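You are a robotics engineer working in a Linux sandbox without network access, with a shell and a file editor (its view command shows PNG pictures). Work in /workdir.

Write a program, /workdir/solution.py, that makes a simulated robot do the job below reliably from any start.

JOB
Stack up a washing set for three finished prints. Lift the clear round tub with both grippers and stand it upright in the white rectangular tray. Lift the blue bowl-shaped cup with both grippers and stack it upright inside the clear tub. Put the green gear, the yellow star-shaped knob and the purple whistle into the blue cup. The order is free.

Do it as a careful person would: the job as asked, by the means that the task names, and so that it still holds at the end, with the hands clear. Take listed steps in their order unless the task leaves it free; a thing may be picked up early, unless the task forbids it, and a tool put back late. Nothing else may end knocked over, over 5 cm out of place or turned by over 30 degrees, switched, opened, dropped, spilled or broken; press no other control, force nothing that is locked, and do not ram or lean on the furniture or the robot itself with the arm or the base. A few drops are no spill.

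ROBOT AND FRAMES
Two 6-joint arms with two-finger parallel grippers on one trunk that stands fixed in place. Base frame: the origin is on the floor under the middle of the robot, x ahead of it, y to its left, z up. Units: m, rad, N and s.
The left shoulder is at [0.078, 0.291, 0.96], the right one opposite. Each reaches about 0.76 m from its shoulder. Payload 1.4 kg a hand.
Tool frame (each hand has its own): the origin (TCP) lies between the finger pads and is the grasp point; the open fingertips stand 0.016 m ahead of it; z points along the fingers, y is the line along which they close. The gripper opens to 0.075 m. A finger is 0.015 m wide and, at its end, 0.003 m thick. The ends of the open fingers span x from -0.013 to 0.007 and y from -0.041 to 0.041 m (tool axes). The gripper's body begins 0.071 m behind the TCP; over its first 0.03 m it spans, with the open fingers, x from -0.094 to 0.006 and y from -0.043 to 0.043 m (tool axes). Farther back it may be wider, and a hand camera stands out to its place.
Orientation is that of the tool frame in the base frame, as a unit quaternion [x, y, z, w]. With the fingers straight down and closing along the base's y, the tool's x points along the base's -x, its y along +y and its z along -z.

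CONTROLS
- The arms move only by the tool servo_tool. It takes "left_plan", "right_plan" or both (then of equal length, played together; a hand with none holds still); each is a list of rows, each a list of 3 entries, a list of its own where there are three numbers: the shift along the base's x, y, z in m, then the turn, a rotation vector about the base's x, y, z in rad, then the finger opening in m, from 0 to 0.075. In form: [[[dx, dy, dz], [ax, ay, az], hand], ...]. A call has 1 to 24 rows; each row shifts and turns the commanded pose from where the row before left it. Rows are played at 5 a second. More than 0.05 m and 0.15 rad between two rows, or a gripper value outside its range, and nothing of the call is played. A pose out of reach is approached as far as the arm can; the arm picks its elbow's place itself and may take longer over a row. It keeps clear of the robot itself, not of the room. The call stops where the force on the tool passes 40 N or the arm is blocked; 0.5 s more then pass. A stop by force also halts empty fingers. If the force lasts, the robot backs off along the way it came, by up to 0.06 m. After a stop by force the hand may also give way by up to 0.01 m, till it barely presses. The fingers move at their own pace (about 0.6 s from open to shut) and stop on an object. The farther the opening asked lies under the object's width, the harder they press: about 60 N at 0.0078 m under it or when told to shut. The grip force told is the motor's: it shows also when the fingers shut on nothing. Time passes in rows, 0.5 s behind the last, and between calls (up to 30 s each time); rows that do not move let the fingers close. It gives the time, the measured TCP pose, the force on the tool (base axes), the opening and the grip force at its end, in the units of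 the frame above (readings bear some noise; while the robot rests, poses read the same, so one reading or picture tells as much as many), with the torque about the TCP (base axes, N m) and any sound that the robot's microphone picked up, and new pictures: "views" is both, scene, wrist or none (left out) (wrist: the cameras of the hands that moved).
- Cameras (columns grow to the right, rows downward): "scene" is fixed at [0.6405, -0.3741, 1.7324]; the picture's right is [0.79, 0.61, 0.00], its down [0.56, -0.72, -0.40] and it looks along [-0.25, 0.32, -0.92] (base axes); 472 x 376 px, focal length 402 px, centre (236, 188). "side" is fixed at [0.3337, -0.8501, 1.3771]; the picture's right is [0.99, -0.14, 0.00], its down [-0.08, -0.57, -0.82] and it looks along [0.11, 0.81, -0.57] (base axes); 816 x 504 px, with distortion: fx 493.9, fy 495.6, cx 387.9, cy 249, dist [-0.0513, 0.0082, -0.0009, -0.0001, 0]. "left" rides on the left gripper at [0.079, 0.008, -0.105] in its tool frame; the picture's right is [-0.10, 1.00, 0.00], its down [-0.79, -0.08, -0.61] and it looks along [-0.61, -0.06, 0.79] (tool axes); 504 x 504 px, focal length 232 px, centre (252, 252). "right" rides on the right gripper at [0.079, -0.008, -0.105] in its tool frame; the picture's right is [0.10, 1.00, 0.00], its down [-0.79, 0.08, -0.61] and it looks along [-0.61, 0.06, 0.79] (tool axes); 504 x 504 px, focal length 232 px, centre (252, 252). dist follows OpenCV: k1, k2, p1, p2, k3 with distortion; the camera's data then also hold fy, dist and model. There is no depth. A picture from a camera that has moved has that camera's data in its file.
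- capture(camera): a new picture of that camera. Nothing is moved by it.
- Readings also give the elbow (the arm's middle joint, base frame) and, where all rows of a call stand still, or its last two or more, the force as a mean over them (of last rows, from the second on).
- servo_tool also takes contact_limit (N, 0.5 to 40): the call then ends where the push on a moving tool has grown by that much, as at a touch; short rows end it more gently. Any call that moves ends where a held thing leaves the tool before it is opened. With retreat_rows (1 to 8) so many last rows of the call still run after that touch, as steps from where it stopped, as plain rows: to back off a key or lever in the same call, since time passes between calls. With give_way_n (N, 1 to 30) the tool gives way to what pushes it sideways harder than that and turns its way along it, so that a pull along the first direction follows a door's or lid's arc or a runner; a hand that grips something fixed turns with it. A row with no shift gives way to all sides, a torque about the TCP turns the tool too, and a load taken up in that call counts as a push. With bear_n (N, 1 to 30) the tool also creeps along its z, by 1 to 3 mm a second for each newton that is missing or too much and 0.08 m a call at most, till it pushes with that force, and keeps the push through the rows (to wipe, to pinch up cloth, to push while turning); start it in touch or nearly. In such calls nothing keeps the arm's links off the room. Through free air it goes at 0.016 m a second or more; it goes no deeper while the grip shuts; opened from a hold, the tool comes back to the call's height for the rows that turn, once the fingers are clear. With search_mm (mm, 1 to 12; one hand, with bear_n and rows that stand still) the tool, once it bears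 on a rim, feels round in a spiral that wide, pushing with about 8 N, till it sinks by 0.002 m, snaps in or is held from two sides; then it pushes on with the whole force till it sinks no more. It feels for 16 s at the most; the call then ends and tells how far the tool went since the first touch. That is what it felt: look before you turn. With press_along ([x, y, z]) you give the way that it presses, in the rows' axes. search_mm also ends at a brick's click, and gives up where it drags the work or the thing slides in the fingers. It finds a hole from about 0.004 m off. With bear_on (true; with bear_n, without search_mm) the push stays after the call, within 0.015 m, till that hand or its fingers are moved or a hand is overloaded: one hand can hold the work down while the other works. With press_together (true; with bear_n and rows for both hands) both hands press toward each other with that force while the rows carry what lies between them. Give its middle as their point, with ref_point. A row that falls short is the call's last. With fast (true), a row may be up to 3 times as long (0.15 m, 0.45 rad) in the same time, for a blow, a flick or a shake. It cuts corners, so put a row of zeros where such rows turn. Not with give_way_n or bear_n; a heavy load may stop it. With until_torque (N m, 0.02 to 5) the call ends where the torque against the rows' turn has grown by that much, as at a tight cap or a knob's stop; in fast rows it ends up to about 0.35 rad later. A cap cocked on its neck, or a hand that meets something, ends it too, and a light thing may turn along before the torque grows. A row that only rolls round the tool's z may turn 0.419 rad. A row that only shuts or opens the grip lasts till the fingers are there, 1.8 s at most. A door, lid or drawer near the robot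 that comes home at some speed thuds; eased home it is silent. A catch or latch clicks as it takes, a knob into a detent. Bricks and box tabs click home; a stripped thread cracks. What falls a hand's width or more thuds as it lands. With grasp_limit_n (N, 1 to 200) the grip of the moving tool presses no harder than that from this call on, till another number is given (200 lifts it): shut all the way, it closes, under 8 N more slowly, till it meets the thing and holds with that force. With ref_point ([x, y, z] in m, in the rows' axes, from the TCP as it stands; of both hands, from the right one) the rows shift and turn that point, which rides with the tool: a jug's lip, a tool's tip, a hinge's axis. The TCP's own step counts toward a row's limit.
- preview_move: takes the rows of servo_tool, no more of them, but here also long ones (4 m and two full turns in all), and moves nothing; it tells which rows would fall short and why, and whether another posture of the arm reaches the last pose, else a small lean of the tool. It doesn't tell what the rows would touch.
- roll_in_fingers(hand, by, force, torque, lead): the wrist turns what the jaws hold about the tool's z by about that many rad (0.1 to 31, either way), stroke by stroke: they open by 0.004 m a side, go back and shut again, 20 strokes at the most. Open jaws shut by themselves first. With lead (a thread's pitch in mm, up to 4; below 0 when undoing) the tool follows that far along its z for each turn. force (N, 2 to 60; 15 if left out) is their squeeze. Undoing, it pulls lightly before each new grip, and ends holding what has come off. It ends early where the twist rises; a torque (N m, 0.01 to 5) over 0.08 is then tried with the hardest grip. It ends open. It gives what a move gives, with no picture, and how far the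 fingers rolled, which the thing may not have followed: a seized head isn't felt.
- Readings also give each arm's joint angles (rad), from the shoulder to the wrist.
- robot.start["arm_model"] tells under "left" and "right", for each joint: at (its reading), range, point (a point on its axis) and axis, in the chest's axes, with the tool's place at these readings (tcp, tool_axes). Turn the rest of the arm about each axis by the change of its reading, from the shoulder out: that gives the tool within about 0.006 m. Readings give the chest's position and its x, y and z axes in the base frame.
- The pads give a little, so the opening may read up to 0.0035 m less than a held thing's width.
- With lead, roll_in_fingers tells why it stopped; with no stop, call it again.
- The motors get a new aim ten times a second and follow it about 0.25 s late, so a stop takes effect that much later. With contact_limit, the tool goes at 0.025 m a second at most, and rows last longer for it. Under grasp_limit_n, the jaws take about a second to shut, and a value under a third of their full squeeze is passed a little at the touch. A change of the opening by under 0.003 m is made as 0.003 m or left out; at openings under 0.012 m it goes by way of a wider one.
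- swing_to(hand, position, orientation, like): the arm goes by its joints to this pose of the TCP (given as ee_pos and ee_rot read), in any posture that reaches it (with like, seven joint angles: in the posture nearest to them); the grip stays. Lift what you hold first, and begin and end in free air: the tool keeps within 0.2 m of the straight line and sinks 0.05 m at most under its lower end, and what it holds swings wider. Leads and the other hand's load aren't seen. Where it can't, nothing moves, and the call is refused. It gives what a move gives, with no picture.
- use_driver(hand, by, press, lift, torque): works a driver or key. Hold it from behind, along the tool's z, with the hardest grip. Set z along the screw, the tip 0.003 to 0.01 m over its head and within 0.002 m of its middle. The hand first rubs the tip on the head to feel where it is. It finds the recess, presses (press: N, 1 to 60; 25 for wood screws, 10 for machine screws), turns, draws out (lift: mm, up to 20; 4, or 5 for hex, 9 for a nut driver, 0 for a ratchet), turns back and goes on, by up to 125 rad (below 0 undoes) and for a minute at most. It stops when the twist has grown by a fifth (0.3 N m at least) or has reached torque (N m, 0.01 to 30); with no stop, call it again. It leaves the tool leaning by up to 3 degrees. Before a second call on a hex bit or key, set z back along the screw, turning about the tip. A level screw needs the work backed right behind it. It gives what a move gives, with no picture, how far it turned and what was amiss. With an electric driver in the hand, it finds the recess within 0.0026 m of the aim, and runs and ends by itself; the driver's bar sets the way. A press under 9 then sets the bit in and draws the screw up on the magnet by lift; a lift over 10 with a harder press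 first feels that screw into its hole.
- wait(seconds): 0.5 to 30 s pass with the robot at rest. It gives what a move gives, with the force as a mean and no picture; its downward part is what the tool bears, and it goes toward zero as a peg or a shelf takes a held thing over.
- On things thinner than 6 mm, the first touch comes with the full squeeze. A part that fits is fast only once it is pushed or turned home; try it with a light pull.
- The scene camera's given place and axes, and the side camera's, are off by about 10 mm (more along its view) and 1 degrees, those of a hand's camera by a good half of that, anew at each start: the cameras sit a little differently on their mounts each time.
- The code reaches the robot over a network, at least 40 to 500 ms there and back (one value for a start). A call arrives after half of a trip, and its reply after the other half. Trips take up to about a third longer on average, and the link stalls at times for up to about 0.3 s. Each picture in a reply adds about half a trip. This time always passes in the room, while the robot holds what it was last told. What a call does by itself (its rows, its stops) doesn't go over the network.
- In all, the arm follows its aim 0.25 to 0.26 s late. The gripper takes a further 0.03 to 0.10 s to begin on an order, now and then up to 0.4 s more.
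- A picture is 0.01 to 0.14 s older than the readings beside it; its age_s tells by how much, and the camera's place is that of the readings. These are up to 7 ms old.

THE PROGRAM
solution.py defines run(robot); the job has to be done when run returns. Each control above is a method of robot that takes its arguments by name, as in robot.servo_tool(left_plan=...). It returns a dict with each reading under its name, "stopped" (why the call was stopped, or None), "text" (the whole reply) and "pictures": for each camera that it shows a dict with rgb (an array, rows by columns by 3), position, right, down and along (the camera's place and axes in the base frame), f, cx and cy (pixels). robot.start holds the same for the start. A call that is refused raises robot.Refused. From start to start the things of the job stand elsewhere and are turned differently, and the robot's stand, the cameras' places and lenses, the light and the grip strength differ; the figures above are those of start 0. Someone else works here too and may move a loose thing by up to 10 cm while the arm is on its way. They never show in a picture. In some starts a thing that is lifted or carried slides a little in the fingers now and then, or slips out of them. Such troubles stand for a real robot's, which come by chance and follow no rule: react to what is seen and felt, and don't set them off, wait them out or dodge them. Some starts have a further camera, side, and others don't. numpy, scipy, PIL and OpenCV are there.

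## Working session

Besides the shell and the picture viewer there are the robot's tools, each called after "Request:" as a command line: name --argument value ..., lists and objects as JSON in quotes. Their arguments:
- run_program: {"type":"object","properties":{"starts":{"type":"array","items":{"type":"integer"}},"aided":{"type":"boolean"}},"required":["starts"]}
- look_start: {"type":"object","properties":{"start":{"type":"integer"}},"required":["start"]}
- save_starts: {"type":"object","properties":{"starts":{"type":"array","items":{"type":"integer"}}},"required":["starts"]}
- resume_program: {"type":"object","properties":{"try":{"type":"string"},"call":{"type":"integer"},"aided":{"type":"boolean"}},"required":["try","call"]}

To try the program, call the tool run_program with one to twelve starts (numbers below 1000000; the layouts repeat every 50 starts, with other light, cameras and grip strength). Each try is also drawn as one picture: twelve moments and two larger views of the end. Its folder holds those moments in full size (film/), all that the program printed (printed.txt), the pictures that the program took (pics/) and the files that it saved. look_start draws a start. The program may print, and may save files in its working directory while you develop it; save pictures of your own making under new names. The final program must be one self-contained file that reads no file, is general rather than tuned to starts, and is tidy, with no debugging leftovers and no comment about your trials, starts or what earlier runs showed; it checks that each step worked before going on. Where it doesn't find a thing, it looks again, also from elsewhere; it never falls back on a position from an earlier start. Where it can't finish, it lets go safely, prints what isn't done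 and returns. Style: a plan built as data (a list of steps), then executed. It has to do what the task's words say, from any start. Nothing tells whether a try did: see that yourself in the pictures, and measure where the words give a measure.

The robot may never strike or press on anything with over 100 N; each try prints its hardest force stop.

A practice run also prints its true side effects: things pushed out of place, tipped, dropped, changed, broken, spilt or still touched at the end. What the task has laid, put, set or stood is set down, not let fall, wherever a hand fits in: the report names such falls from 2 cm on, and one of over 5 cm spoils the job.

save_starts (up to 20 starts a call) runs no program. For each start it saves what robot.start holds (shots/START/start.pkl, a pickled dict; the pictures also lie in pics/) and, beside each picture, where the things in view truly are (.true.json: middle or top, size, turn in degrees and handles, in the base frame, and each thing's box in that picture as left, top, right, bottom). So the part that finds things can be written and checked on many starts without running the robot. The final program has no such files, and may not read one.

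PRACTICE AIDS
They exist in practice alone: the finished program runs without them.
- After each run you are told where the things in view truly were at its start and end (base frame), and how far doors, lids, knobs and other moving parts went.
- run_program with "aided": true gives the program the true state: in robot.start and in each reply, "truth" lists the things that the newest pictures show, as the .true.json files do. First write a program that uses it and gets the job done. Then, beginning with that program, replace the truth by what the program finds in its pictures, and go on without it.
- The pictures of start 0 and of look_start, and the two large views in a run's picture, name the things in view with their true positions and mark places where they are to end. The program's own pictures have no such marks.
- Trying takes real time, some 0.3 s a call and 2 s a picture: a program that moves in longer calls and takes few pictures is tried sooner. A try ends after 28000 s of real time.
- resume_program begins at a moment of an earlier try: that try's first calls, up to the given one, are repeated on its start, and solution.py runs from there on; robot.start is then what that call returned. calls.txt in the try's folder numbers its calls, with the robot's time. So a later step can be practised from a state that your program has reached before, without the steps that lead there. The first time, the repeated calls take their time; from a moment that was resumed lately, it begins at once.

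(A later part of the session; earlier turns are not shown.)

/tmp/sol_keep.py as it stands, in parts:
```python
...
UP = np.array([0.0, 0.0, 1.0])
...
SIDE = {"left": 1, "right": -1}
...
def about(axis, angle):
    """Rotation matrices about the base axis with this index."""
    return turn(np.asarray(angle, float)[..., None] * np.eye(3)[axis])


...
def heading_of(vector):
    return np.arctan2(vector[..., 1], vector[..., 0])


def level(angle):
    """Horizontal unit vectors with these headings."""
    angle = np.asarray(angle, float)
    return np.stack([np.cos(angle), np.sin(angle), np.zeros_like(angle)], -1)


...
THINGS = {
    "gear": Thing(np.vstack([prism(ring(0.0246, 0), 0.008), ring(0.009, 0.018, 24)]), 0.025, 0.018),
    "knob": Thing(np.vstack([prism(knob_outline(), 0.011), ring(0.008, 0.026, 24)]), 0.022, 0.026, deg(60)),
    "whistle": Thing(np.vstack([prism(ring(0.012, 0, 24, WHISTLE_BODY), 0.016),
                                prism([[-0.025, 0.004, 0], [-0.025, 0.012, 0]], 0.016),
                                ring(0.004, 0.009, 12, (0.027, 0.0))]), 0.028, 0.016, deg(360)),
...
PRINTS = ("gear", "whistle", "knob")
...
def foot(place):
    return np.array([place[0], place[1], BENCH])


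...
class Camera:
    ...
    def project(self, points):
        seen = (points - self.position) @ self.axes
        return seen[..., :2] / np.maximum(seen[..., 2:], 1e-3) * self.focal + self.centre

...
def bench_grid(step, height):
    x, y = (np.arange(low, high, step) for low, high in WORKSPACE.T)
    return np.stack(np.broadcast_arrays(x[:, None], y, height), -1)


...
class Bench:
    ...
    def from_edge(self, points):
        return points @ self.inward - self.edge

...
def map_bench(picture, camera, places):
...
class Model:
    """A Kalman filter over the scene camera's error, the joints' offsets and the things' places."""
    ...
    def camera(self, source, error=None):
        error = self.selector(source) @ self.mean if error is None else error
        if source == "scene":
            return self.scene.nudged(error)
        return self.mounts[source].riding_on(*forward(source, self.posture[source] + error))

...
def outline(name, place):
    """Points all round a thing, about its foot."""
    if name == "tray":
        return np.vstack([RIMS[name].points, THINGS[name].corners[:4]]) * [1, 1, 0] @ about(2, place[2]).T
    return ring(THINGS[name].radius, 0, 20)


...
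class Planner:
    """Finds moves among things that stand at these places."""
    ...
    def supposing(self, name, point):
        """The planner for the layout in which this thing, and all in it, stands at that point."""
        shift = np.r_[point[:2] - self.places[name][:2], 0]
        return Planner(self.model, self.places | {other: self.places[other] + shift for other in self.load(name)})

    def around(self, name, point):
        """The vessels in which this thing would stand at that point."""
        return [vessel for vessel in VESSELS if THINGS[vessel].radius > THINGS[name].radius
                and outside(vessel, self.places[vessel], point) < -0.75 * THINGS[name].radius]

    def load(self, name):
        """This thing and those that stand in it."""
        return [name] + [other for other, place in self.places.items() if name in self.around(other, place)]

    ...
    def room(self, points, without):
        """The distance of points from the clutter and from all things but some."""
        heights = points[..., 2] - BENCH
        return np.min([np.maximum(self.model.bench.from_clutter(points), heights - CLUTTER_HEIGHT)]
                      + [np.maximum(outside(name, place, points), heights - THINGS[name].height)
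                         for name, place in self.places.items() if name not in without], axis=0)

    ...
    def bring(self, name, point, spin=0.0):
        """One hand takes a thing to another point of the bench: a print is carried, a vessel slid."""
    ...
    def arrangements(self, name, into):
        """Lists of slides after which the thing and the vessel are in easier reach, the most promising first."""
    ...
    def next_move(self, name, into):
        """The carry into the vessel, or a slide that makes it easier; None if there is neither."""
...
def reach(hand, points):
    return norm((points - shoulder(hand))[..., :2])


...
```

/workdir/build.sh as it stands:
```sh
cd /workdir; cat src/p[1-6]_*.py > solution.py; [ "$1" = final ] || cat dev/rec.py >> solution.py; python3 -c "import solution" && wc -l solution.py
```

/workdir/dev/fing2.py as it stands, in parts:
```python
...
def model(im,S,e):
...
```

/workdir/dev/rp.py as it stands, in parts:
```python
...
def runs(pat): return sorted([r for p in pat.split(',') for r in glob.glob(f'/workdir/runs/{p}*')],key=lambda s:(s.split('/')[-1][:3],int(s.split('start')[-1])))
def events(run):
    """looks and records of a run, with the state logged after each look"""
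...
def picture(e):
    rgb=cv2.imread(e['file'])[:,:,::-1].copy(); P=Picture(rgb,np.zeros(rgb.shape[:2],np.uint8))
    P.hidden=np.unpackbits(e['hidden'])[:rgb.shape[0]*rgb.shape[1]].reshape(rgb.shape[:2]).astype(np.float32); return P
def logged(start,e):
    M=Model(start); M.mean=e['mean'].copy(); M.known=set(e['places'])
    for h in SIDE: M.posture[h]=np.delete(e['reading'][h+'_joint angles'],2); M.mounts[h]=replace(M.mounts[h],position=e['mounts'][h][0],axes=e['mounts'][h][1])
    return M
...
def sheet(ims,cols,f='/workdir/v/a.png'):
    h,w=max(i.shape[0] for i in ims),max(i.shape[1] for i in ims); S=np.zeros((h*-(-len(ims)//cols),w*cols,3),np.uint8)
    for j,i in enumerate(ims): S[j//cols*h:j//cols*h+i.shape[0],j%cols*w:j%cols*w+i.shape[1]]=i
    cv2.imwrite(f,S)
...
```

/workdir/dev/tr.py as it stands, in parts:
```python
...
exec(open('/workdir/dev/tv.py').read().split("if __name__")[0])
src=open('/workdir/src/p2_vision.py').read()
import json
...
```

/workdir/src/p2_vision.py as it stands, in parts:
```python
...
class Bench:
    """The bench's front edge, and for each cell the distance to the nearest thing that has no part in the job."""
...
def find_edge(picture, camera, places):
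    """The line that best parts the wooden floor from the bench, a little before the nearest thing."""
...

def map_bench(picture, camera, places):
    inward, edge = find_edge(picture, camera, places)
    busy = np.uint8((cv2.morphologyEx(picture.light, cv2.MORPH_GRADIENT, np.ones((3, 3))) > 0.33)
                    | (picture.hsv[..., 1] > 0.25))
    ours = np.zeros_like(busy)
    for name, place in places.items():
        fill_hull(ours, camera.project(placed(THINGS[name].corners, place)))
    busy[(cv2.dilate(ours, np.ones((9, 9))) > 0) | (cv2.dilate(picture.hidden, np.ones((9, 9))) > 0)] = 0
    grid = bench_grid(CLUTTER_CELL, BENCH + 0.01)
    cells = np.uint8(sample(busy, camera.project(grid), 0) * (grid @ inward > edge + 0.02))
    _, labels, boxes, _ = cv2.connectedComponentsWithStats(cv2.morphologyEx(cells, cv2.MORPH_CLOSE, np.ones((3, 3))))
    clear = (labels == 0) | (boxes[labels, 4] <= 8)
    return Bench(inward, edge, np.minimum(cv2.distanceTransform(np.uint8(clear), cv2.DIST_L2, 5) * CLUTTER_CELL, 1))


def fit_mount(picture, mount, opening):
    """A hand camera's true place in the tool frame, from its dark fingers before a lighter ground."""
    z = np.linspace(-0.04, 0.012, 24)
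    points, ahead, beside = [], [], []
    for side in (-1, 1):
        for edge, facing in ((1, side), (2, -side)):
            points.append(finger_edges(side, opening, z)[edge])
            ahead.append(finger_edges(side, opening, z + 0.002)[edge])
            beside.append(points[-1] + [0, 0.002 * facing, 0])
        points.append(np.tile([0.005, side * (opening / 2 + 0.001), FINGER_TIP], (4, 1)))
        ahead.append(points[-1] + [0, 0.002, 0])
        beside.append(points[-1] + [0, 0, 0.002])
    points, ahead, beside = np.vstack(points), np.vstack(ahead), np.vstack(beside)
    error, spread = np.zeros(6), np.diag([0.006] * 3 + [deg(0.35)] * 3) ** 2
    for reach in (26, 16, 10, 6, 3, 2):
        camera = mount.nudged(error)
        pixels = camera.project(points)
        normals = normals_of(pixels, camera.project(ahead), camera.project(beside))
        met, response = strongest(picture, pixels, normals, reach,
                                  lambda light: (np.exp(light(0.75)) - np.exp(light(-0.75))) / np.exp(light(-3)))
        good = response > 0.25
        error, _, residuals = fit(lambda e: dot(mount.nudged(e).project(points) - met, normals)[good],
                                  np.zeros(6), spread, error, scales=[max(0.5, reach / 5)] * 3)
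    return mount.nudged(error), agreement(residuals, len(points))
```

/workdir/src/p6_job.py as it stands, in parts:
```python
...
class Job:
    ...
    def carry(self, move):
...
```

Request:
run_program --starts '[0,7,17,18,19,50,51,52]' --aided true

```text
start 0: the program ran to its end; ended at 295 s after 151 calls; force stops 0; side effects: none; picture: runs/016_start0/film.png
truly, at the start (base frame, m): wash tub middle [0.542, 0.003, 0.795], turned -92.0 degrees; done output tray top [0.535, -0.38, 0.753], turned -1.0 degrees; weighing cup middle [0.573, 0.177, 0.78], turned -165.0 degrees; wash tub top [0.542, 0.003, 0.752], turned -92.0 degrees; printed gear middle [0.437, 0.086, 0.759], turned 88.0 degrees; printed knob middle [0.462, -0.137, 0.763], turned -32.0 degrees; printed whistle middle [0.458, 0.194, 0.758], turned -35.0 degrees; output tray middle [0.535, -0.38, 0.77], turned -1.0 degrees; desiccant pod middle [0.671, -0.205, 0.781], turned 80.0 degrees; ball bearing middle [0.662, -0.065, 0.753], turned 0.0 degrees; ball bearing middle [0.666, -0.015, 0.753], turned 0.0 degrees
truly, at the end (base frame, m): wash tub middle [0.509, -0.382, 0.799], turned -91.0 degrees; done output tray top [0.542, -0.378, 0.753], turned 1.0 degrees; weighing cup middle [0.516, -0.38, 0.788], turned -164.0 degrees; wash tub top [0.509, -0.382, 0.756], turned -91.0 degrees; printed gear middle [0.518, -0.386, 0.771], turned 93.0 degrees; printed knob middle [0.5, -0.385, 0.79], turned -19.0 degrees; printed whistle middle [0.521, -0.368, 0.778], turned -6.0 degrees; output tray middle [0.542, -0.378, 0.77], turned 1.0 degrees
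truly, parts that move: red roller wheel crush rib slides from 0 (shut) to 6 (open) mm: 0 at the start, 0 to 0 on the way, 0 at the end; white roller wheel crush rib slides from 0 (shut) to 6 (open) mm: 0 at the start, 0 to 0 on the way, 0 at the end; insert press power switch turns from -7 (shut) to 7 (open) degrees: -7 at the start, -7 to -7 on the way, -7 at the end; yellow housing pilot wall slides from 0 (shut) to 6 (open) mm: 0 at the start, 0 to 0 on the way, 0 at the end
The washing set is stacked.
cpu 12

start 7: the program ran to its end; ended at 426 s after 190 calls; force stops 0; side effects: none; picture: runs/016_start7/film.png
truly, at the start (base frame, m): wash tub middle [0.662, -0.12, 0.795], turned 176.0 degrees; done output tray top [0.563, -0.325, 0.753], turned 4.0 degrees; weighing cup middle [0.649, 0.233, 0.78], turned 98.0 degrees; wash tub top [0.662, -0.12, 0.752], turned 176.0 degrees; printed gear middle [0.5, -0.046, 0.759], turned -154.0 degrees; printed knob middle [0.557, -0.174, 0.763], turned -72.0 degrees; printed whistle middle [0.47, 0.146, 0.758], turned -45.0 degrees; output tray middle [0.563, -0.325, 0.77], turned 4.0 degrees
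truly, at the end (base frame, m): wash tub middle [0.53, -0.331, 0.799], turned 174.0 degrees; done output tray top [0.567, -0.32, 0.753], turned 5.0 degrees; weighing cup middle [0.533, -0.328, 0.788], turned 105.0 degrees; wash tub top [0.53, -0.331, 0.756], turned 174.0 degrees; printed gear middle [0.534, -0.328, 0.771], turned -120.0 degrees; printed knob middle [0.535, -0.329, 0.809], turned -56.0 degrees; printed whistle middle [0.534, -0.334, 0.788], turned 8.0 degrees; output tray middle [0.567, -0.32, 0.77], turned 5.0 degrees
truly, parts that move: red roller wheel crush rib slides from 0 (shut) to 6 (open) mm: 0 at the start, 0 to 0 on the way, 0 at the end; white roller wheel crush rib slides from 0 (shut) to 6 (open) mm: 0 at the start, 0 to 0 on the way, 0 at the end; insert press power switch turns from -7 (shut) to 7 (open) degrees: -7 at the start, -7 to -7 on the way, -7 at the end; filament dryer material dial turns from 0 (shut) to 120 (open) degrees: 0 at the start, 0 to 0 on the way, 0 at the end
The washing set is stacked.
cpu 18

start 17: the program ran to its end; ended at 378 s after 168 calls; force stops 0; side effects: none; picture: runs/016_start17/film.png
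truly, at the start (base frame, m): wash tub middle [0.659, 0.066, 0.795], turned -85.0 degrees; done output tray top [0.563, -0.255, 0.753], turned -23.0 degrees; weighing cup middle [0.53, 0.337, 0.78], turned 165.0 degrees; wash tub top [0.659, 0.066, 0.752], turned -85.0 degrees; printed gear middle [0.492, 0.175, 0.759], turned 56.0 degrees; printed knob middle [0.522, -0.049, 0.763], turned 16.0 degrees; printed whistle middle [0.638, 0.217, 0.758], turned 58.0 degrees; output tray middle [0.563, -0.255, 0.77], turned -23.0 degrees
truly, at the end (base frame, m): wash tub middle [0.525, -0.241, 0.799], turned -89.0 degrees; done output tray top [0.563, -0.255, 0.753], turned -23.0 degrees; weighing cup middle [0.531, -0.242, 0.788], turned 170.0 degrees; wash tub top [0.525, -0.241, 0.756], turned -89.0 degrees; printed gear middle [0.531, -0.242, 0.771], turned 60.0 degrees; printed knob middle [0.532, -0.242, 0.809], turned 23.0 degrees; printed whistle middle [0.533, -0.245, 0.788], turned 55.0 degrees; output tray middle [0.563, -0.255, 0.77], turned -23.0 degrees
truly, parts that move: red roller wheel crush rib slides from 0 (shut) to 6 (open) mm: 0 at the start, 0 to 0 on the way, 0 at the end; white roller wheel crush rib slides from 0 (shut) to 6 (open) mm: 0 at the start, 0 to 0 on the way, 0 at the end; hot air gun trigger slides from 0 (shut) to 6 (open) mm: -0 at the start, -0 to -0 on the way, -0 at the end
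put the gear into the cup: the gear does not show where it was
put the gear into the cup: the gear does not show where it was
stack the cup in the tub: no way within the arms' reach is free
The washing set is stacked.
cpu 29

start 18: the program ran to its end; ended at 319 s after 177 calls; force stops 0; side effects: none; picture: runs/016_start18/film.png
truly, at the start (base frame, m): wash tub middle [0.663, -0.011, 0.795], turned -2.0 degrees; done output tray top [0.512, -0.292, 0.753], turned 40.0 degrees; weighing cup middle [0.662, 0.166, 0.78], turned 145.0 degrees; wash tub top [0.663, -0.011, 0.752], turned -2.0 degrees; printed gear middle [0.45, 0.114, 0.759], turned 176.0 degrees; printed knob middle [0.428, -0.039, 0.763], turned -117.0 degrees; printed whistle middle [0.615, 0.268, 0.758], turned 103.0 degrees; output tray middle [0.512, -0.292, 0.77], turned 40.0 degrees
truly, at the end (base frame, m): wash tub middle [0.514, -0.293, 0.799], turned 16.0 degrees; done output tray top [0.511, -0.289, 0.753], turned 41.0 degrees; weighing cup middle [0.518, -0.292, 0.788], turned 168.0 degrees; wash tub top [0.514, -0.293, 0.756], turned 16.0 degrees; printed gear middle [0.522, -0.295, 0.771], turned -157.0 degrees; printed knob middle [0.521, -0.292, 0.809], turned -82.0 degrees; printed whistle middle [0.527, -0.291, 0.788], turned 152.0 degrees; output tray middle [0.511, -0.289, 0.77], turned 41.0 degrees
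truly, parts that move: hot air gun trigger slides from 0 (shut) to 6 (open) mm: -0 at the start, -0 to -0 on the way, -0 at the end; red roller wheel crush rib slides from 0 (shut) to 6 (open) mm: 0 at the start, 0 to 0 on the way, 0 at the end; white roller wheel crush rib slides from 0 (shut) to 6 (open) mm: 0 at the start, 0 to 0 on the way, 0 at the end; insert press power switch turns from -7 (shut) to 7 (open) degrees: -7 at the start, -7 to -7 on the way, -7 at the end; yellow housing pilot wall slides from 0 (shut) to 6 (open) mm: 0 at the start, 0 to 0 on the way, 0 at the end; teal housing pilot wall slides from 0 (shut) to 6 (open) mm: 0 at the start, 0 to 0 on the way, 0 at the end; filament dryer material dial turns from 0 (shut) to 120 (open) degrees: 0 at the start, 0 to 0 on the way, 0 at the end; nozzle cleaner power switch turns from -7 (shut) to 7 (open) degrees: -7 at the start, -7 to -7 on the way, -7 at the end
The washing set is stacked.
cpu 17

start 19: the program ran to its end; ended at 343 s after 174 calls; force stops 0; side effects: none; picture: runs/016_start19/film.png
truly, at the start (base frame, m): wash tub middle [0.609, -0.112, 0.795], turned -4.0 degrees; done output tray top [0.559, -0.43, 0.753], turned -76.0 degrees; weighing cup middle [0.618, 0.126, 0.78], turned 97.0 degrees; wash tub top [0.609, -0.112, 0.752], turned -4.0 degrees; printed gear middle [0.497, -0.096, 0.759], turned -77.0 degrees; printed knob middle [0.462, -0.209, 0.763], turned 47.0 degrees; printed whistle middle [0.536, 0.009, 0.758], turned -112.0 degrees
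truly, at the end (base frame, m): wash tub middle [0.546, -0.395, 0.799], turned -15.0 degrees; done output tray top [0.561, -0.422, 0.753], turned -75.0 degrees; weighing cup middle [0.554, -0.391, 0.788], turned 107.0 degrees; wash tub top [0.546, -0.395, 0.756], turned -15.0 degrees; printed gear middle [0.56, -0.391, 0.771], turned -44.0 degrees; printed knob middle [0.537, -0.385, 0.805], turned 57.0 degrees; printed whistle middle [0.544, -0.393, 0.785], turned -40.0 degrees; output tray middle [0.561, -0.422, 0.77], turned -75.0 degrees
truly, parts that move: yellow housing pilot wall slides from 0 (shut) to 6 (open) mm: 0 at the start, 0 to 0 on the way, 0 at the end; red roller wheel crush rib slides from 0 (shut) to 6 (open) mm: 0 at the start, 0 to 0 on the way, 0 at the end; white roller wheel crush rib slides from 0 (shut) to 6 (open) mm: 0 at the start, 0 to 0 on the way, 0 at the end; teal housing pilot wall slides from 0 (shut) to 6 (open) mm: 0 at the start, 0 to 0 on the way, 0 at the end; hot air gun trigger slides from 0 (shut) to 6 (open) mm: -0 at the start, -0 to -0 on the way, -0 at the end
The washing set is stacked.
cpu 17

start 50: the program ran to its end; ended at 306 s after 153 calls; force stops 0; side effects: none; picture: runs/016_start50/film.png
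truly, at the start (base frame, m): wash tub middle [0.542, 0.003, 0.795], turned -92.0 degrees; done output tray top [0.535, -0.38, 0.753], turned -1.0 degrees; weighing cup middle [0.573, 0.177, 0.78], turned -165.0 degrees; wash tub top [0.542, 0.003, 0.752], turned -92.0 degrees; printed gear middle [0.437, 0.086, 0.759], turned 88.0 degrees; printed knob middle [0.462, -0.137, 0.763], turned -32.0 degrees; printed whistle middle [0.458, 0.194, 0.758], turned -35.0 degrees
truly, at the end (base frame, m): wash tub middle [0.512, -0.385, 0.799], turned -88.0 degrees; done output tray top [0.542, -0.376, 0.753], turned 1.0 degrees; weighing cup middle [0.515, -0.385, 0.788], turned -149.0 degrees; wash tub top [0.512, -0.385, 0.756], turned -88.0 degrees; printed gear middle [0.516, -0.383, 0.771], turned 103.0 degrees; printed knob middle [0.519, -0.383, 0.809], turned -8.0 degrees; printed whistle middle [0.517, -0.38, 0.788], turned -13.0 degrees; output tray middle [0.542, -0.376, 0.77], turned 1.0 degrees
truly, parts that move: red roller wheel crush rib slides from 0 (shut) to 6 (open) mm: 0 at the start, 0 to 0 on the way, 0 at the end; yellow housing pilot wall slides from 0 (shut) to 6 (open) mm: 0 at the start, 0 to 0 on the way, 0 at the end; teal housing pilot wall slides from 0 (shut) to 6 (open) mm: 0 at the start, 0 to 0 on the way, 0 at the end; white roller wheel crush rib slides from 0 (shut) to 6 (open) mm: 0 at the start, 0 to 0 on the way, 0 at the end
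The washing set is stacked.
cpu 12

start 51: the program ran to its end; ended at 426 s after 220 calls; force stops 0; side effects: none; picture: runs/016_start51/film.png
truly, at the start (base frame, m): wash tub middle [0.73, 0.003, 0.795], turned -102.0 degrees; done output tray top [0.658, -0.232, 0.753], turned 83.0 degrees; weighing cup middle [0.8, 0.173, 0.78], turned -86.0 degrees; wash tub top [0.73, 0.003, 0.752], turned -102.0 degrees; printed gear middle [0.705, 0.237, 0.759], turned 54.0 degrees; printed knob middle [0.607, -0.002, 0.763], turned -123.0 degrees; printed whistle middle [0.566, 0.1, 0.758], turned 146.0 degrees
truly, at the end (base frame, m): wash tub middle [0.648, -0.203, 0.799], turned -101.0 degrees; done output tray top [0.649, -0.235, 0.753], turned 83.0 degrees; weighing cup middle [0.653, -0.211, 0.788], turned -59.0 degrees; wash tub top [0.648, -0.203, 0.756], turned -101.0 degrees; printed gear middle [0.653, -0.211, 0.771], turned 54.0 degrees; printed knob middle [0.658, -0.211, 0.809], turned -130.0 degrees; printed whistle middle [0.659, -0.21, 0.788], turned 143.0 degrees
truly, parts that move: hot air gun trigger slides from 0 (shut) to 6 (open) mm: -0 at the start, -0 to -0 on the way, -0 at the end; red roller wheel crush rib slides from 0 (shut) to 6 (open) mm: 0 at the start, 0 to 0 on the way, 0 at the end; insert press power switch turns from -7 (shut) to 7 (open) degrees: -7 at the start, -7 to -7 on the way, -7 at the end; filament dryer material dial turns from 0 (shut) to 120 (open) degrees: 0 at the start, 0 to 0 on the way, 0 at the end; white roller wheel crush rib slides from 0 (shut) to 6 (open) mm: 0 at the start, 0 to 0 on the way, 0 at the end; yellow housing pilot wall slides from 0 (shut) to 6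 (open) mm: 0 at the start, 0 to 0 on the way, 0 at the end; nozzle cleaner power switch turns from -7 (shut) to 7 (open) degrees: -7 at the start, -7 to -7 on the way, -7 at the end
put the gear into the cup: the gear is not held
The washing set is stacked.
cpu 20

start 52: the program ran to its end; ended at 298 s after 153 calls; force stops 0; side effects: none; picture: runs/016_start52/film.png
truly, at the start (base frame, m): wash tub middle [0.697, 0.006, 0.795], turned -176.0 degrees; done output tray top [0.547, -0.234, 0.753], turned 105.0 degrees; weighing cup middle [0.664, 0.175, 0.78], turned 169.0 degrees; wash tub top [0.697, 0.006, 0.752], turned -176.0 degrees; printed gear middle [0.526, 0.063, 0.759], turned 62.0 degrees; printed knob middle [0.501, -0.01, 0.763], turned 108.0 degrees; printed whistle middle [0.559, 0.197, 0.758], turned -124.0 degrees; output tray middle [0.547, -0.234, 0.77], turned 105.0 degrees
truly, at the end (base frame, m): wash tub middle [0.538, -0.201, 0.799], turned 176.0 degrees; done output tray top [0.547, -0.234, 0.753], turned 105.0 degrees; weighing cup middle [0.546, -0.205, 0.788], turned -172.0 degrees; wash tub top [0.538, -0.201, 0.756], turned 176.0 degrees; printed gear middle [0.548, -0.203, 0.771], turned 75.0 degrees; printed knob middle [0.548, -0.202, 0.809], turned 117.0 degrees; printed whistle middle [0.551, -0.2, 0.788], turned -152.0 degrees; output tray middle [0.547, -0.234, 0.77], turned 105.0 degrees
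truly, parts that move: hot air gun trigger slides from 0 (shut) to 6 (open) mm: -0 at the start, -0 to -0 on the way, -0 at the end; red roller wheel crush rib slides from 0 (shut) to 6 (open) mm: 0 at the start, 0 to 0 on the way, 0 at the end; white roller wheel crush rib slides from 0 (shut) to 6 (open) mm: 0 at the start, 0 to 0 on the way, 0 at the end; insert press power switch turns from -7 (shut) to 7 (open) degrees: -7 at the start, -7 to -7 on the way, -7 at the end; yellow housing pilot wall slides from 0 (shut) to 6 (open) mm: 0 at the start, 0 to 0 on the way, 0 at the end
The washing set is stacked.
cpu 14
```

```bash
cd /workdir && python3 dev/show.py 016_start17 2 | grep -v "scene  " | sed -n '7,24p;/no way/,+12p' | cut -c1-160;  python3 dev/show.py 016_start51 1 | sed -n 1,14p | cut -c1-160; python3 dev/rp.py 016_start17:gear:19:19n:20
```

```text
16        scene cup[6 2] gea[6 2] kno[7 1] tra[5 1] tub[5 2] whi[7 3] 
16 35s carry gear [0.498 0.177]->[0.536 0.339] z3 T0 ['l h-80 t20 l0'] c0.0
18    confirm gear
19        left kno[6 2] whi[7 3] MISS cup gear
20        scene cup[6 3] kno[6 2] whi[6 3] MISS gear
20   !! the gear does not show where it was
23        scene cup[6 3] gea[6 3] kno[6 2] tra[5 2] tub[5 2] whi[6 4] 
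23 50s carry gear [0.529 0.27 ]->[0.536 0.34 ] z3 T0 ['l h-100 t10 l0'] c0.1
25    confirm gear
26        left cup[5 3] whi[5 4] MISS gear knob
27        scene kno[6 2] whi[5 4] MISS cup gear
27   !! the gear does not show where it was
30        scene cup[5 3] gea[5 3] kno[6 2] tra[5 2] tub[4 2] whi[6 4] 
30 65s carry gear [0.528 0.27 ]->[0.535 0.34 ] z3 T0 ['l h-100 t10 l0'] c0.2
32    confirm gear
33        left cup[5 3] whi[5 4] MISS gear knob
34        scene kno[6 2] whi[5 3] MISS cup gear
39    confirm cup
90   !! no way within the arms' reach is free
91        scene cup[1 6] tra[4 4] tub[2 4] 
91 192s slide tub [0.661 0.07 ]->[ 0.545 -0.07 ] z0 T0 ['l h-60 t45 l3'] c1.2
92    confirm tub
93        left tub[3 4] MISS cup
101      release at [0.543, -0.068, 0.796] foot 0 tilt 1 gap [0.0025]
106        scene cup[1 6] tra[4 4] tub[3 2] 
106 243s slide cup [0.528 0.339]->[0.53 0.08] z0 T0 ['l h-90 t20 l7'] c0.0
108    confirm cup
109        left cup[1 6] 
116      release at [0.528, 0.081, 0.78] foot 0 tilt 0 gap [0.002]
121        scene cup[2 4] tra[4 4] tub[3 2] 
121 281s carry cup [0.53  0.085]->[ 0.552 -0.067] z20 T15 ['l h-30 t35 l-7', 'r h7 t35 l7'] c11.3
== /workdir/runs/016_start51
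16 31s carry gear [0.7   0.238]->[0.545 0.275] z0 T0 ['l h-10 t45 l0'] c1.2
22   !! the gear is not held
23      release at [0.683, 0.176, 0.759] foot 0 tilt 0 gap [0.0004]
28 55s carry gear [0.678 0.178]->[0.605 0.155] z0 T0 ['l h-30 t45 l0'] c1.2
40      release at [0.607, 0.154, 0.759] foot 0 tilt 0 gap [0.0168]
45 90s slide cup [0.795 0.175]->[0.56 0.26] z0 T0 ['l h-30 t65 l7'] c9.9
54      release at [0.548, 0.262, 0.781] foot -1 tilt 2 gap [0.003]
59 122s carry gear [0.602 0.155]->[0.542 0.262] z9 T0 ['l h10 t30 l0'] c0.5
73      release at [0.547, 0.261, 0.765] foot 6 tilt 0 gap [0.0167]
78 156s carry whistle [0.56  0.103]->[0.539 0.264] z19 T0 ['l h-30 t20 l0'] c0.0
92      release at [0.549, 0.26, 0.78] foot 21 tilt 1 gap [0.0233]
97 190s carry knob [0.602 0.   ]->[0.535 0.267] z33 T0 ['l h-30 t40 l0'] c0.8
109      release at [0.546, 0.262, 0.801] foot 38 tilt 1 gap [0.0168]
```

View /workdir/v/a.png

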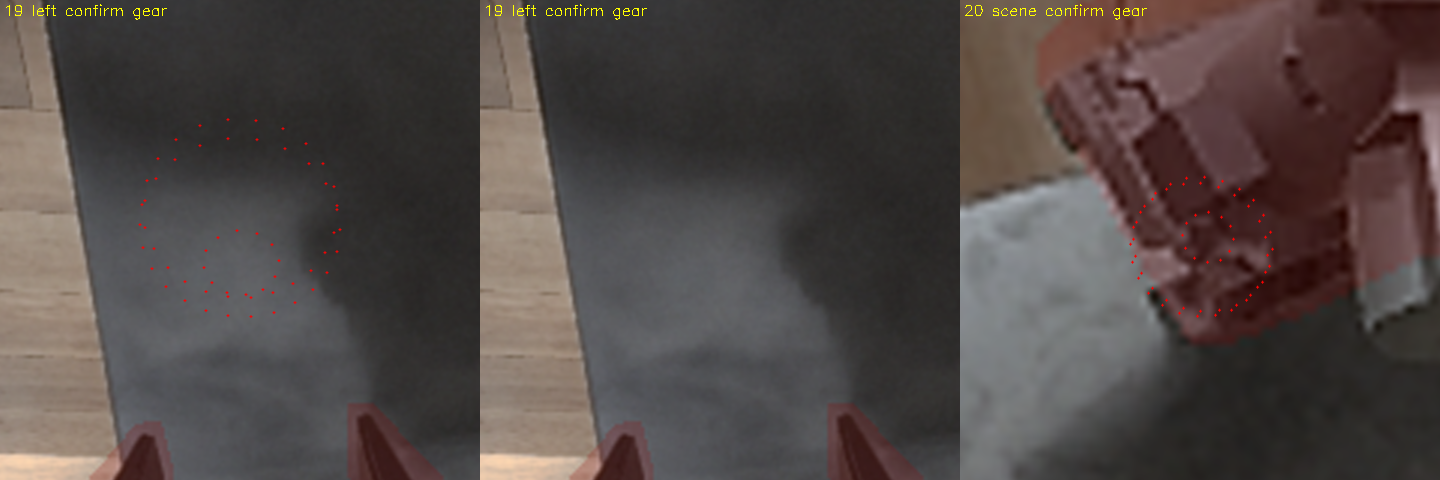

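```bash
cd /workdir && cat dev/tpl.py; cat > dev/mklay.py <<'E'
import sys
_a=sys.argv; sys.argv=_a[:1]
exec(open('/workdir/dev/rp.py').read().split("if __name__")[0])
LAY={}
for run in runs(_a[1]):
    start,E=events(run); S=[e for e in E if e['kind']=='seen' and e['src']=='scene' and len(e['places'])==6 and e['call']>10]
    e=S[0]; M=logged(start,e); pl=e['places']; B=map_bench(picture(e),M.camera('scene'),pl)
    LAY[int(run.split('start')[1])%50]=(pl,(B.inward,B.edge,B.clutter),e['mean'])
pickle.dump((start,LAY),open('/workdir/dev/lay2.pkl','wb')); print(sorted(LAY))
E
python3 dev/mklay.py 011,013,014,016
cat > /tmp/t17.py <<'E'
import sys
exec(open('/workdir/dev/rp.py').read().split("if __name__")[0])
np.set_printoptions(precision=3)
start,E=events(runs('016_start17')[0]); S=[e for e in E if e['kind']=='seen' and e['src']=='scene' and 85<e['call']<92 and len(e['wanted'])==3 and 'cup' in e['wanted']]
for e in S:
    M=logged(start,e); M.bench=map_bench(picture(e),M.camera('scene'),e['places']); P=Planner(M,e['places']); print(e['call'],e['places'])
    for k,sl in enumerate(itertools.islice(P.arrangements('cup','tub'),40)):
        p=P;o=[]
        for n,pt in sl:
            m=p.bring(n,pt); p=p.supposing(n,pt); o.append(f"{n}{pt[:2]}{m and round(m.cost,1)}")
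        c=p.carry('cup','tub'); 
        if k%4==0: print(k,*o,c and c.cost)
E
python3 /tmp/t17.py
```

```text
import sys,time,pickle
exec(''.join(open(f'/workdir/src/{f}.py').read() for f in('p1_geometry','p2_vision','p3_model','p4_planning')))
np.set_printoptions(precision=3,suppress=True,linewidth=170)
LAY=pickle.load(open('/workdir/dev/lay.pkl','rb'))
class M:
    def joint_error(s,h): return np.zeros(6)
def desc(m):
    g=[]
    for h,G in m.grips.items():
        hd=heading_of(np.cross(G.axes[:,1],UP)); R=about(2,-hd)@G.axes
        g.append(f'{h[0]} h{np.degrees(hd):.0f} t{np.degrees(np.arcsin(R[0,2])):.0f} l{np.degrees(np.arcsin(R[2,1])):.0f}')
    return f"{'slide' if m.height is None else 'carry'} {m.name} {m.start[:2]}->{m.goal[:2]} z{(m.goal[2]-.75)*1000:.0f} T{np.degrees(m.goal[3]):.0f} {g} c{m.cost:.1f}"
if __name__=='__main__':
  for s,(pl,b) in LAY.items():
    if sys.argv[1:] and str(s) not in sys.argv[1:]: continue
    pl=dict(pl); pl.setdefault('tray',np.array([.511,-.43,deg(13)]))
    m=M(); m.bench=Bench(*b); P=Planner(m,pl); home=pl['tray'].copy(); print('start',s)
    if s==4: m.bench.clutter[(outside('tray',home,bench_grid(.004,0))<.04)]=.05
    for n,into in[('gear','cup'),('whistle','cup'),('knob','cup'),('cup','tub'),('tub','tray')]:
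        for k in range(5):
            t=time.time(); mv=P.next_move(n,into)
            if mv is None: print('   NONE',n); break
            print('  ',desc(mv),f'{time.time()-t:.1f}s'); P=P.supposing(mv.name,mv.goal)
            if mv.into: break
        if n in PRINTS: del P.places[n]
    if norm((P.places['tray']-home)[:2])>.01: mv=P.bring('tray',home); print('  ',desc(mv) if mv else 'NONE home')
[0, 1, 2, 3, 4, 5, 6, 7, 8, 9, 10, 11, 12, 13, 14, 15, 16, 17, 18, 19]
91 {'tray': array([ 0.567, -0.251,  2.744]), 'tub': array([ 0.661,  0.07 , -0.144]), 'cup': array([0.528, 0.339, 0.451])}
0 tub[ 0.545 -0.04 ]1.2 cup[0.53  0.095]0.0 11.611507382515928
4 cup[0.53  0.095]0.0 tub[ 0.545 -0.07 ]1.2 12.164720542327416
8 tub[ 0.545 -0.055]1.2 cup[0.56 0.08]0.0 16.2731667125112
12 cup[0.53 0.11]0.0 tub[ 0.575 -0.055]1.2 20.148751060648983
16 tub[ 0.545 -0.025]1.2 cup[0.56 0.11]0.0 28.612009395951034
20 tub[ 0.575 -0.07 ]1.2 cup[0.53 0.05]0.0 18.428283264286705
24 tub[ 0.575 -0.07 ]1.2 cup[0.56  0.065]0.0 22.186249564155226
28 tub[ 0.605 -0.04 ]1.2 cup[0.53  0.065]0.0 30.91105525047359
32 cup[ 0.53  -0.085]0.2 tub[0.545 0.035]1.2 17.65980416529993
36 cup[0.53  0.155]0.0 tub[0.59  0.005]1.2 28.09299779188907
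```

```bash
cd /workdir && cat > dev/cm.py <<'E'
import sys
_a=sys.argv; sys.argv=_a[:1]
exec(open('/workdir/dev/rp.py').read().split("if __name__")[0])
def top(start,e):
    M=logged(start,e); P=picture(e); c=M.camera('scene'); B=map_bench(P,c,e['places']); G=bench_grid(.004,.76)
    px=c.project(G).astype(np.float32); v=cv2.remap(P.rgb,px[...,0],px[...,1],1)[:,:,::-1].copy(); v[B.clutter==0]=v[B.clutter==0]*.5+[0,0,127]
    v[abs(B.from_edge(G))<.002]=[0,255,0]; v=cv2.resize(np.clip(v[::-1,::-1],0,255).astype(np.uint8),None,fx=1.35,fy=1.35); cv2.putText(v,str(e['call']),(3,15),0,.5,(0,255,255),1); return v
ims=[]
for a in _a[1:]:
    pat,*calls=a.split(':'); start,E=events(runs(pat)[0])
    for cl in calls: ims.append(top(start,[e for e in E if e.get('call')==int(cl)][0]))
sheet(ims,min(4,len(ims)))
E
python3 dev/show.py 016_start17 2 | grep -B6 "no way" | cut -c1-150; python3 dev/cm.py 016_start17:16:90:91
```

```text
68        left kno[4 2] MISS cup
79    confirm cup
80        left cup[1 6] 
85      release at [0.53, 0.335, 0.801] foot 37 tilt 1 gap [0.0166]
90        scene cup[1 6] tra[4 4] tub[2 4] MISS knob
90        scene  MISS gear whistle
90   !! no way within the arms' reach is free
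```

View /workdir/v/a.png

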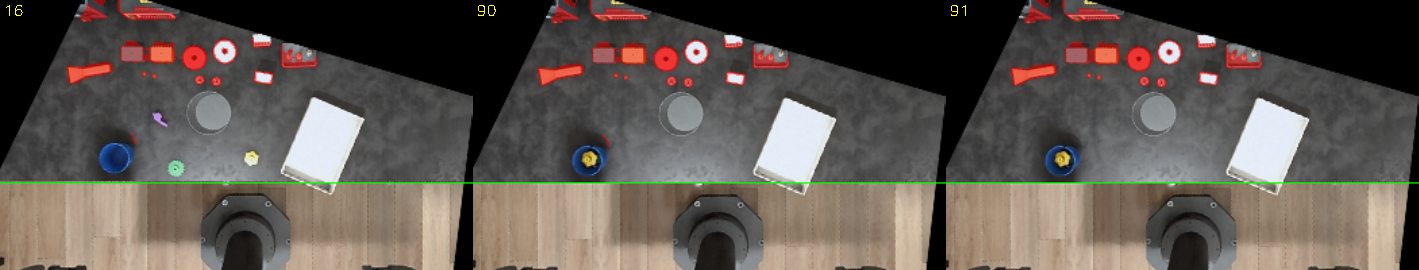

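```bash
cd /workdir && cat > /tmp/cm2.py <<'E'
import sys
exec(open('/workdir/dev/rp.py').read().split("if __name__")[0])
src=open('/workdir/src/p2_vision.py').read(); a=src.index('def map_bench'); b=src.index('def fit_mount')
new=src[a:b].replace('def map_bench','def mb2').replace("""    busy = np.uint8((cv2.morphologyEx(picture.light, cv2.MORPH_GRADIENT, np.ones((3, 3))) > 0.33)
""","""    ground = np.log(cv2.medianBlur(np.uint8(np.minimum(picture.rgb.mean(2), 255)), 41) + 15.0)
    busy = np.uint8((cv2.dilate(picture.light, np.ones((3, 3))) - np.maximum(cv2.erode(picture.light, np.ones((3, 3))), ground - 0.1) > 0.33)
""")
exec(new); ims=[];seen=set()
for run in runs('011,013,014,016'):
    s=int(run.split('start')[1])
    if s in seen: continue
    seen.add(s)
    start,E=events(run); e=[e for e in E if e['kind']=='seen' and e['src']=='scene' and len(e['places'])==6 and e['call']>10][0]
    M=logged(start,e); P=picture(e); c=M.camera('scene'); B=map_bench(P,c,e['places']); B2=mb2(P,c,e['places']); G=bench_grid(.004,.76)
    px=c.project(G).astype(np.float32); v=cv2.remap(P.rgb,px[...,0],px[...,1],1)[:,:,::-1].copy(); v[B.clutter==0]=v[B.clutter==0]*.5+[0,0,127]; v[(B.clutter==0)&(B2.clutter>.005)]=[255,255,0]
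    v=cv2.resize(np.clip(v[::-1,::-1][:170,30:-20],0,255).astype(np.uint8),None,fx=1.28,fy=1.28); cv2.putText(v,str(s),(3,15),0,.5,(0,255,255),1); ims.append(v)
sheet(ims,5)
E
python3 /tmp/cm2.py
```

```text
(no output)
```

View /workdir/v/a.png

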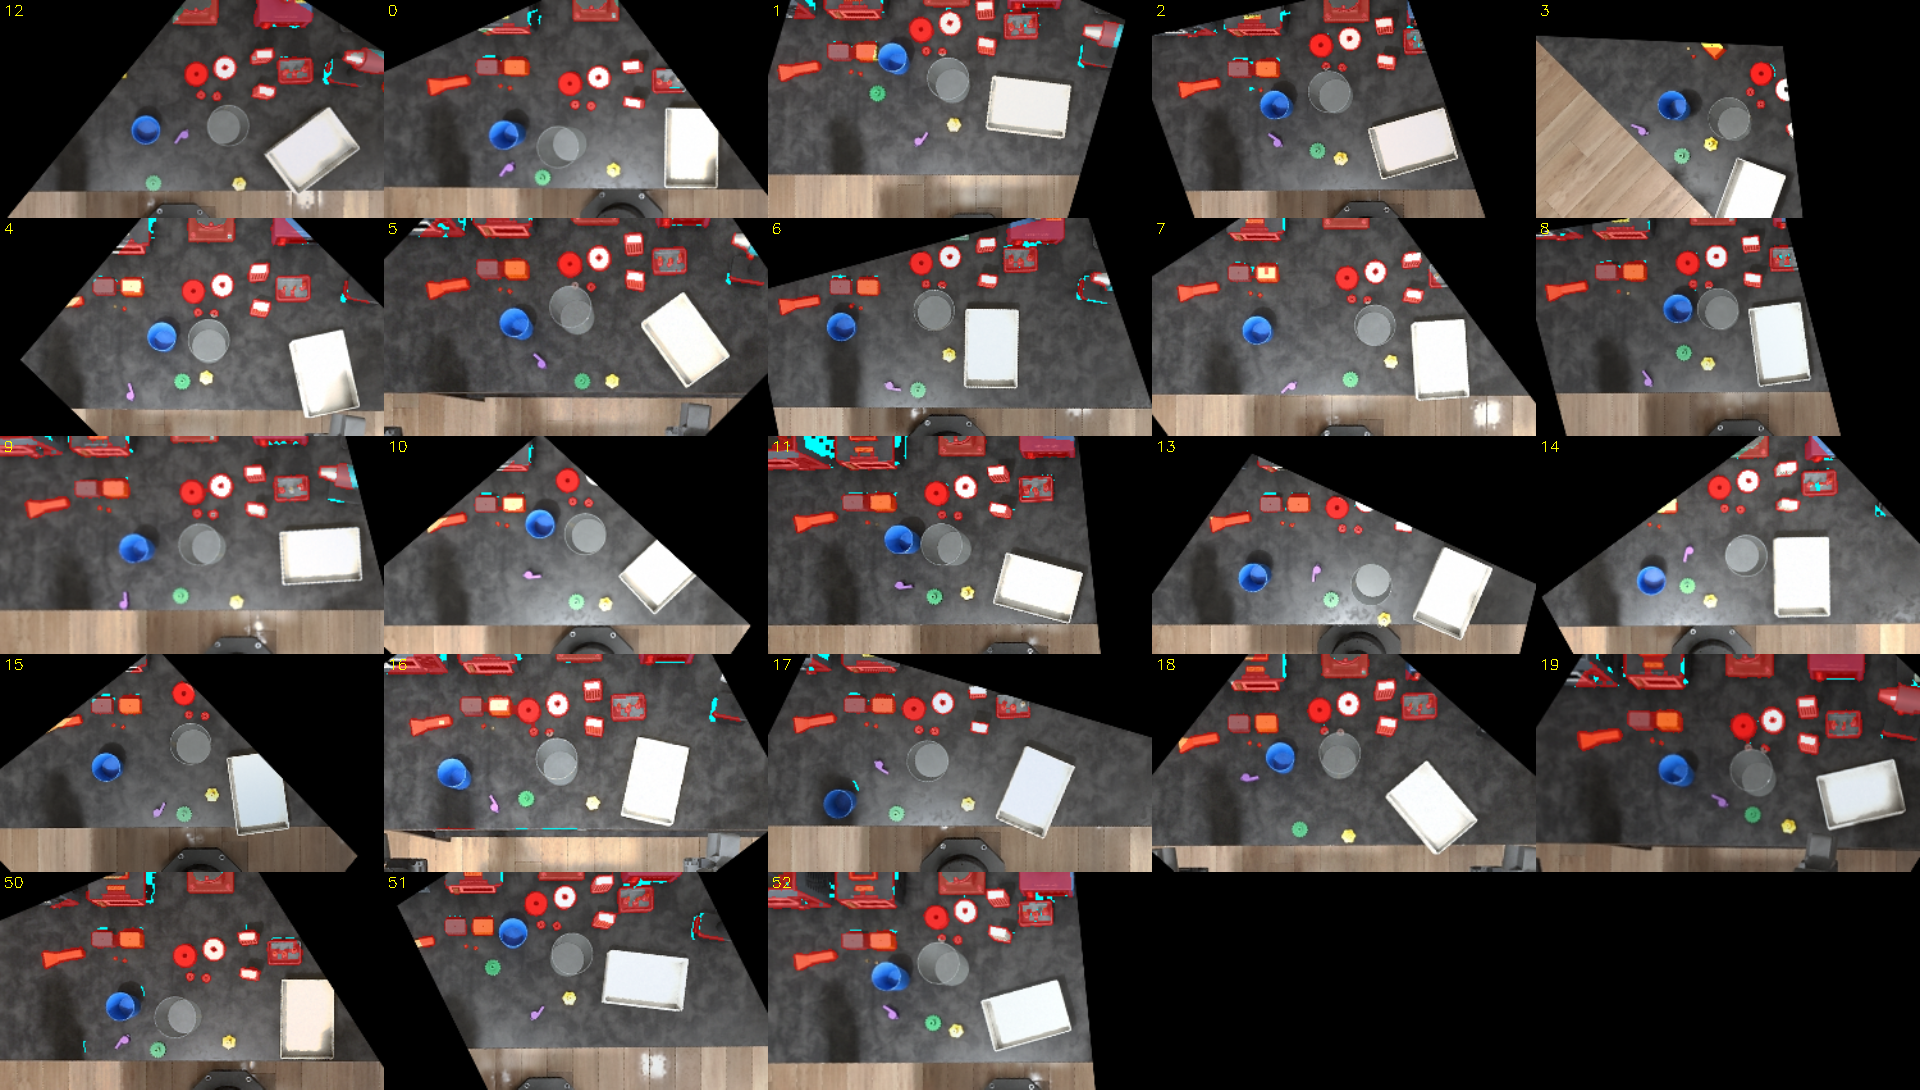

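```bash
cd /workdir && python3 - <<'E'
def sub(f,a,b,n=1):
    s=open(f).read(); assert s.count(a)>=1,(f,a); open(f,'w').write(s.replace(a,b,n))
sub('src/p2_vision.py',"""def map_bench(picture, camera, places):
    inward, edge = find_edge(picture, camera, places)
    busy = np.uint8((cv2.morphologyEx(picture.light, cv2.MORPH_GRADIENT, np.ones((3, 3))) > 0.33)
                    | (picture.hsv[..., 1] > 0.25))
""","""def map_bench(picture, camera, places):
    \"\"\"Clutter is coloured, or has edges that are lighter than the bench, which shadows have not.\"\"\"
    inward, edge = find_edge(picture, camera, places)
    ground = np.log(cv2.medianBlur(np.uint8(np.minimum(picture.rgb.mean(2), 255)), 41) + 15.0)
    darkest = np.maximum(cv2.erode(picture.light, np.ones((3, 3))), ground - 0.1)
    busy = np.uint8((cv2.dilate(picture.light, np.ones((3, 3))) - darkest > 0.33) | (picture.hsv[..., 1] > 0.25))
""")
E
python3 dev/mklay.py 011,013,014,016
cat > dev/mc.py <<'E'
import sys,time,pickle
exec(''.join(open(f'/workdir/src/{f}.py').read() for f in('p1_geometry','p2_vision','p3_model','p4_planning')))
np.set_printoptions(precision=3,suppress=True,linewidth=170)
START,LAY=pickle.load(open('/workdir/dev/lay2.pkl','rb'))
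def desc(m):
    g=[]
    for h,G in m.grips.items():
        hd=heading_of(np.cross(G.axes[:,1],UP)); R=about(2,-hd)@G.axes
        g.append(f'{h[0]} h{np.degrees(hd):.0f} t{np.degrees(np.arcsin(R[0,2])):.0f} l{np.degrees(np.arcsin(R[2,1])):.0f}')
    return f"{'slide' if m.height is None else 'carry'} {m.name} {m.start[:2]}->{m.goal[:2]} z{(m.goal[2]-.75)*1000:.0f} T{np.degrees(m.goal[3]):.0f} {g} c{m.cost:.1f}"
def shove(P,n,rng):
    for _ in range(200):
        p=foot(P.places[n])+rng.uniform(.04,.1)*level(rng.uniform(0,7))
        if P.room(p+outline(n,P.places[n]),P.load(n)).min()>.004 and P.model.bench.from_edge(p)>min(THINGS[n].radius,.07)+.005 and min(reach(h,p) for h in SIDE)<.72 and not P.around(n,p): return P.supposing(n,p)
    return P
def sim(seed):
    rng=np.random.default_rng(seed); s=seed%20; pl,b,mean=LAY[s]; M=Model(START); M.mean=LAY[rng.integers(20)][2].copy(); M.bench=Bench(*b)
    P=Planner(M,{n:p+np.r_[rng.normal(0,.002,2),0] for n,p in pl.items()}); home=None; out=[]; bad=None; worst=0; t0=time.time(); count=0
    event=rng.integers(8) if seed>=20 else -1
    for n,into in[('gear','cup'),('whistle','cup'),('knob','cup'),('cup','tub'),('tub','tray')]:
        for k in range(8):
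            mv=P.next_move(n,into)
            if mv is None or k==7: bad=f'NONE {n} k{k} '+str({a:b for a,b in P.places.items()}); break
            count+=1
            if count-1==event:
                who=mv.name if rng.random()<.6 or not mv.into else mv.into; P=shove(P,who,rng); out.append(f'shove {who} {P.places[who]}'); continue
            if mv.name=='tray' and home is None: home=P.places['tray'].copy()
            out.append(desc(mv)); worst=max(worst,mv.cost); P=P.supposing(mv.name,mv.goal+np.r_[rng.normal(0,.004,2)*(not mv.into),0,0])
            if mv.into: break
        if bad: break
        if n in PRINTS: del P.places[n]
    if not bad and home is not None:
        mv=P.bring('tray',home); bad=None if mv else f'NONE home {P.places["tray"]} {home}'
    return seed,bad,worst,count,out,time.time()-t0
if __name__=='__main__':
    from multiprocessing import Pool
    seeds=eval(sys.argv[1]); R=list(Pool(2).imap(sim,seeds))
    for seed,bad,worst,count,out,t in R:
        if len(R)<5: print(*out,sep='\n')
        if bad or worst>40: print(seed,seed%20,f'{worst:.0f}',[o for o in out if 'shove' in o],(bad or max(out,key=lambda o:float(o.split(' c')[-1]) if 'shove' not in o else 0)).replace('array','')[:330])
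    print('fails',sum(bool(r[1]) for r in R),'of',len(R),'moves',np.mean([r[3] for r in R]),'worst',np.quantile([r[2] for r in R],[.5,.9,1]),'t',np.mean([r[5] for r in R]))
E
export OMP_NUM_THREADS=1 OPENBLAS_NUM_THREADS=1; time python3 dev/mc.py "range(80)"
```

```text
[0, 1, 2, 3, 4, 5, 6, 7, 8, 9, 10, 11, 12, 13, 14, 15, 16, 17, 18, 19]
54 14 0 ['shove whistle [0.712 0.134 6.068]'] NONE whistle k1 {'cup': ([0.55 , 0.212, 0.133]), 'tub': ([ 0.627, -0.069, -0.085]), 'tray': ([ 0.563, -0.248,  0.016]), 'whistle': ([0.712, 0.134, 6.068]), 'knob': ([0.477, 0.033, 0.713])}
fails 1 of 80 moves 8.825 worst [ 8.845 13.577 16.567] t 11.71377968788147
real	7m57.616s
user	15m12.364s
sys	0m6.698s
```

```bash
cd /workdir && sh build.sh
```

```text
1625 solution.py
```

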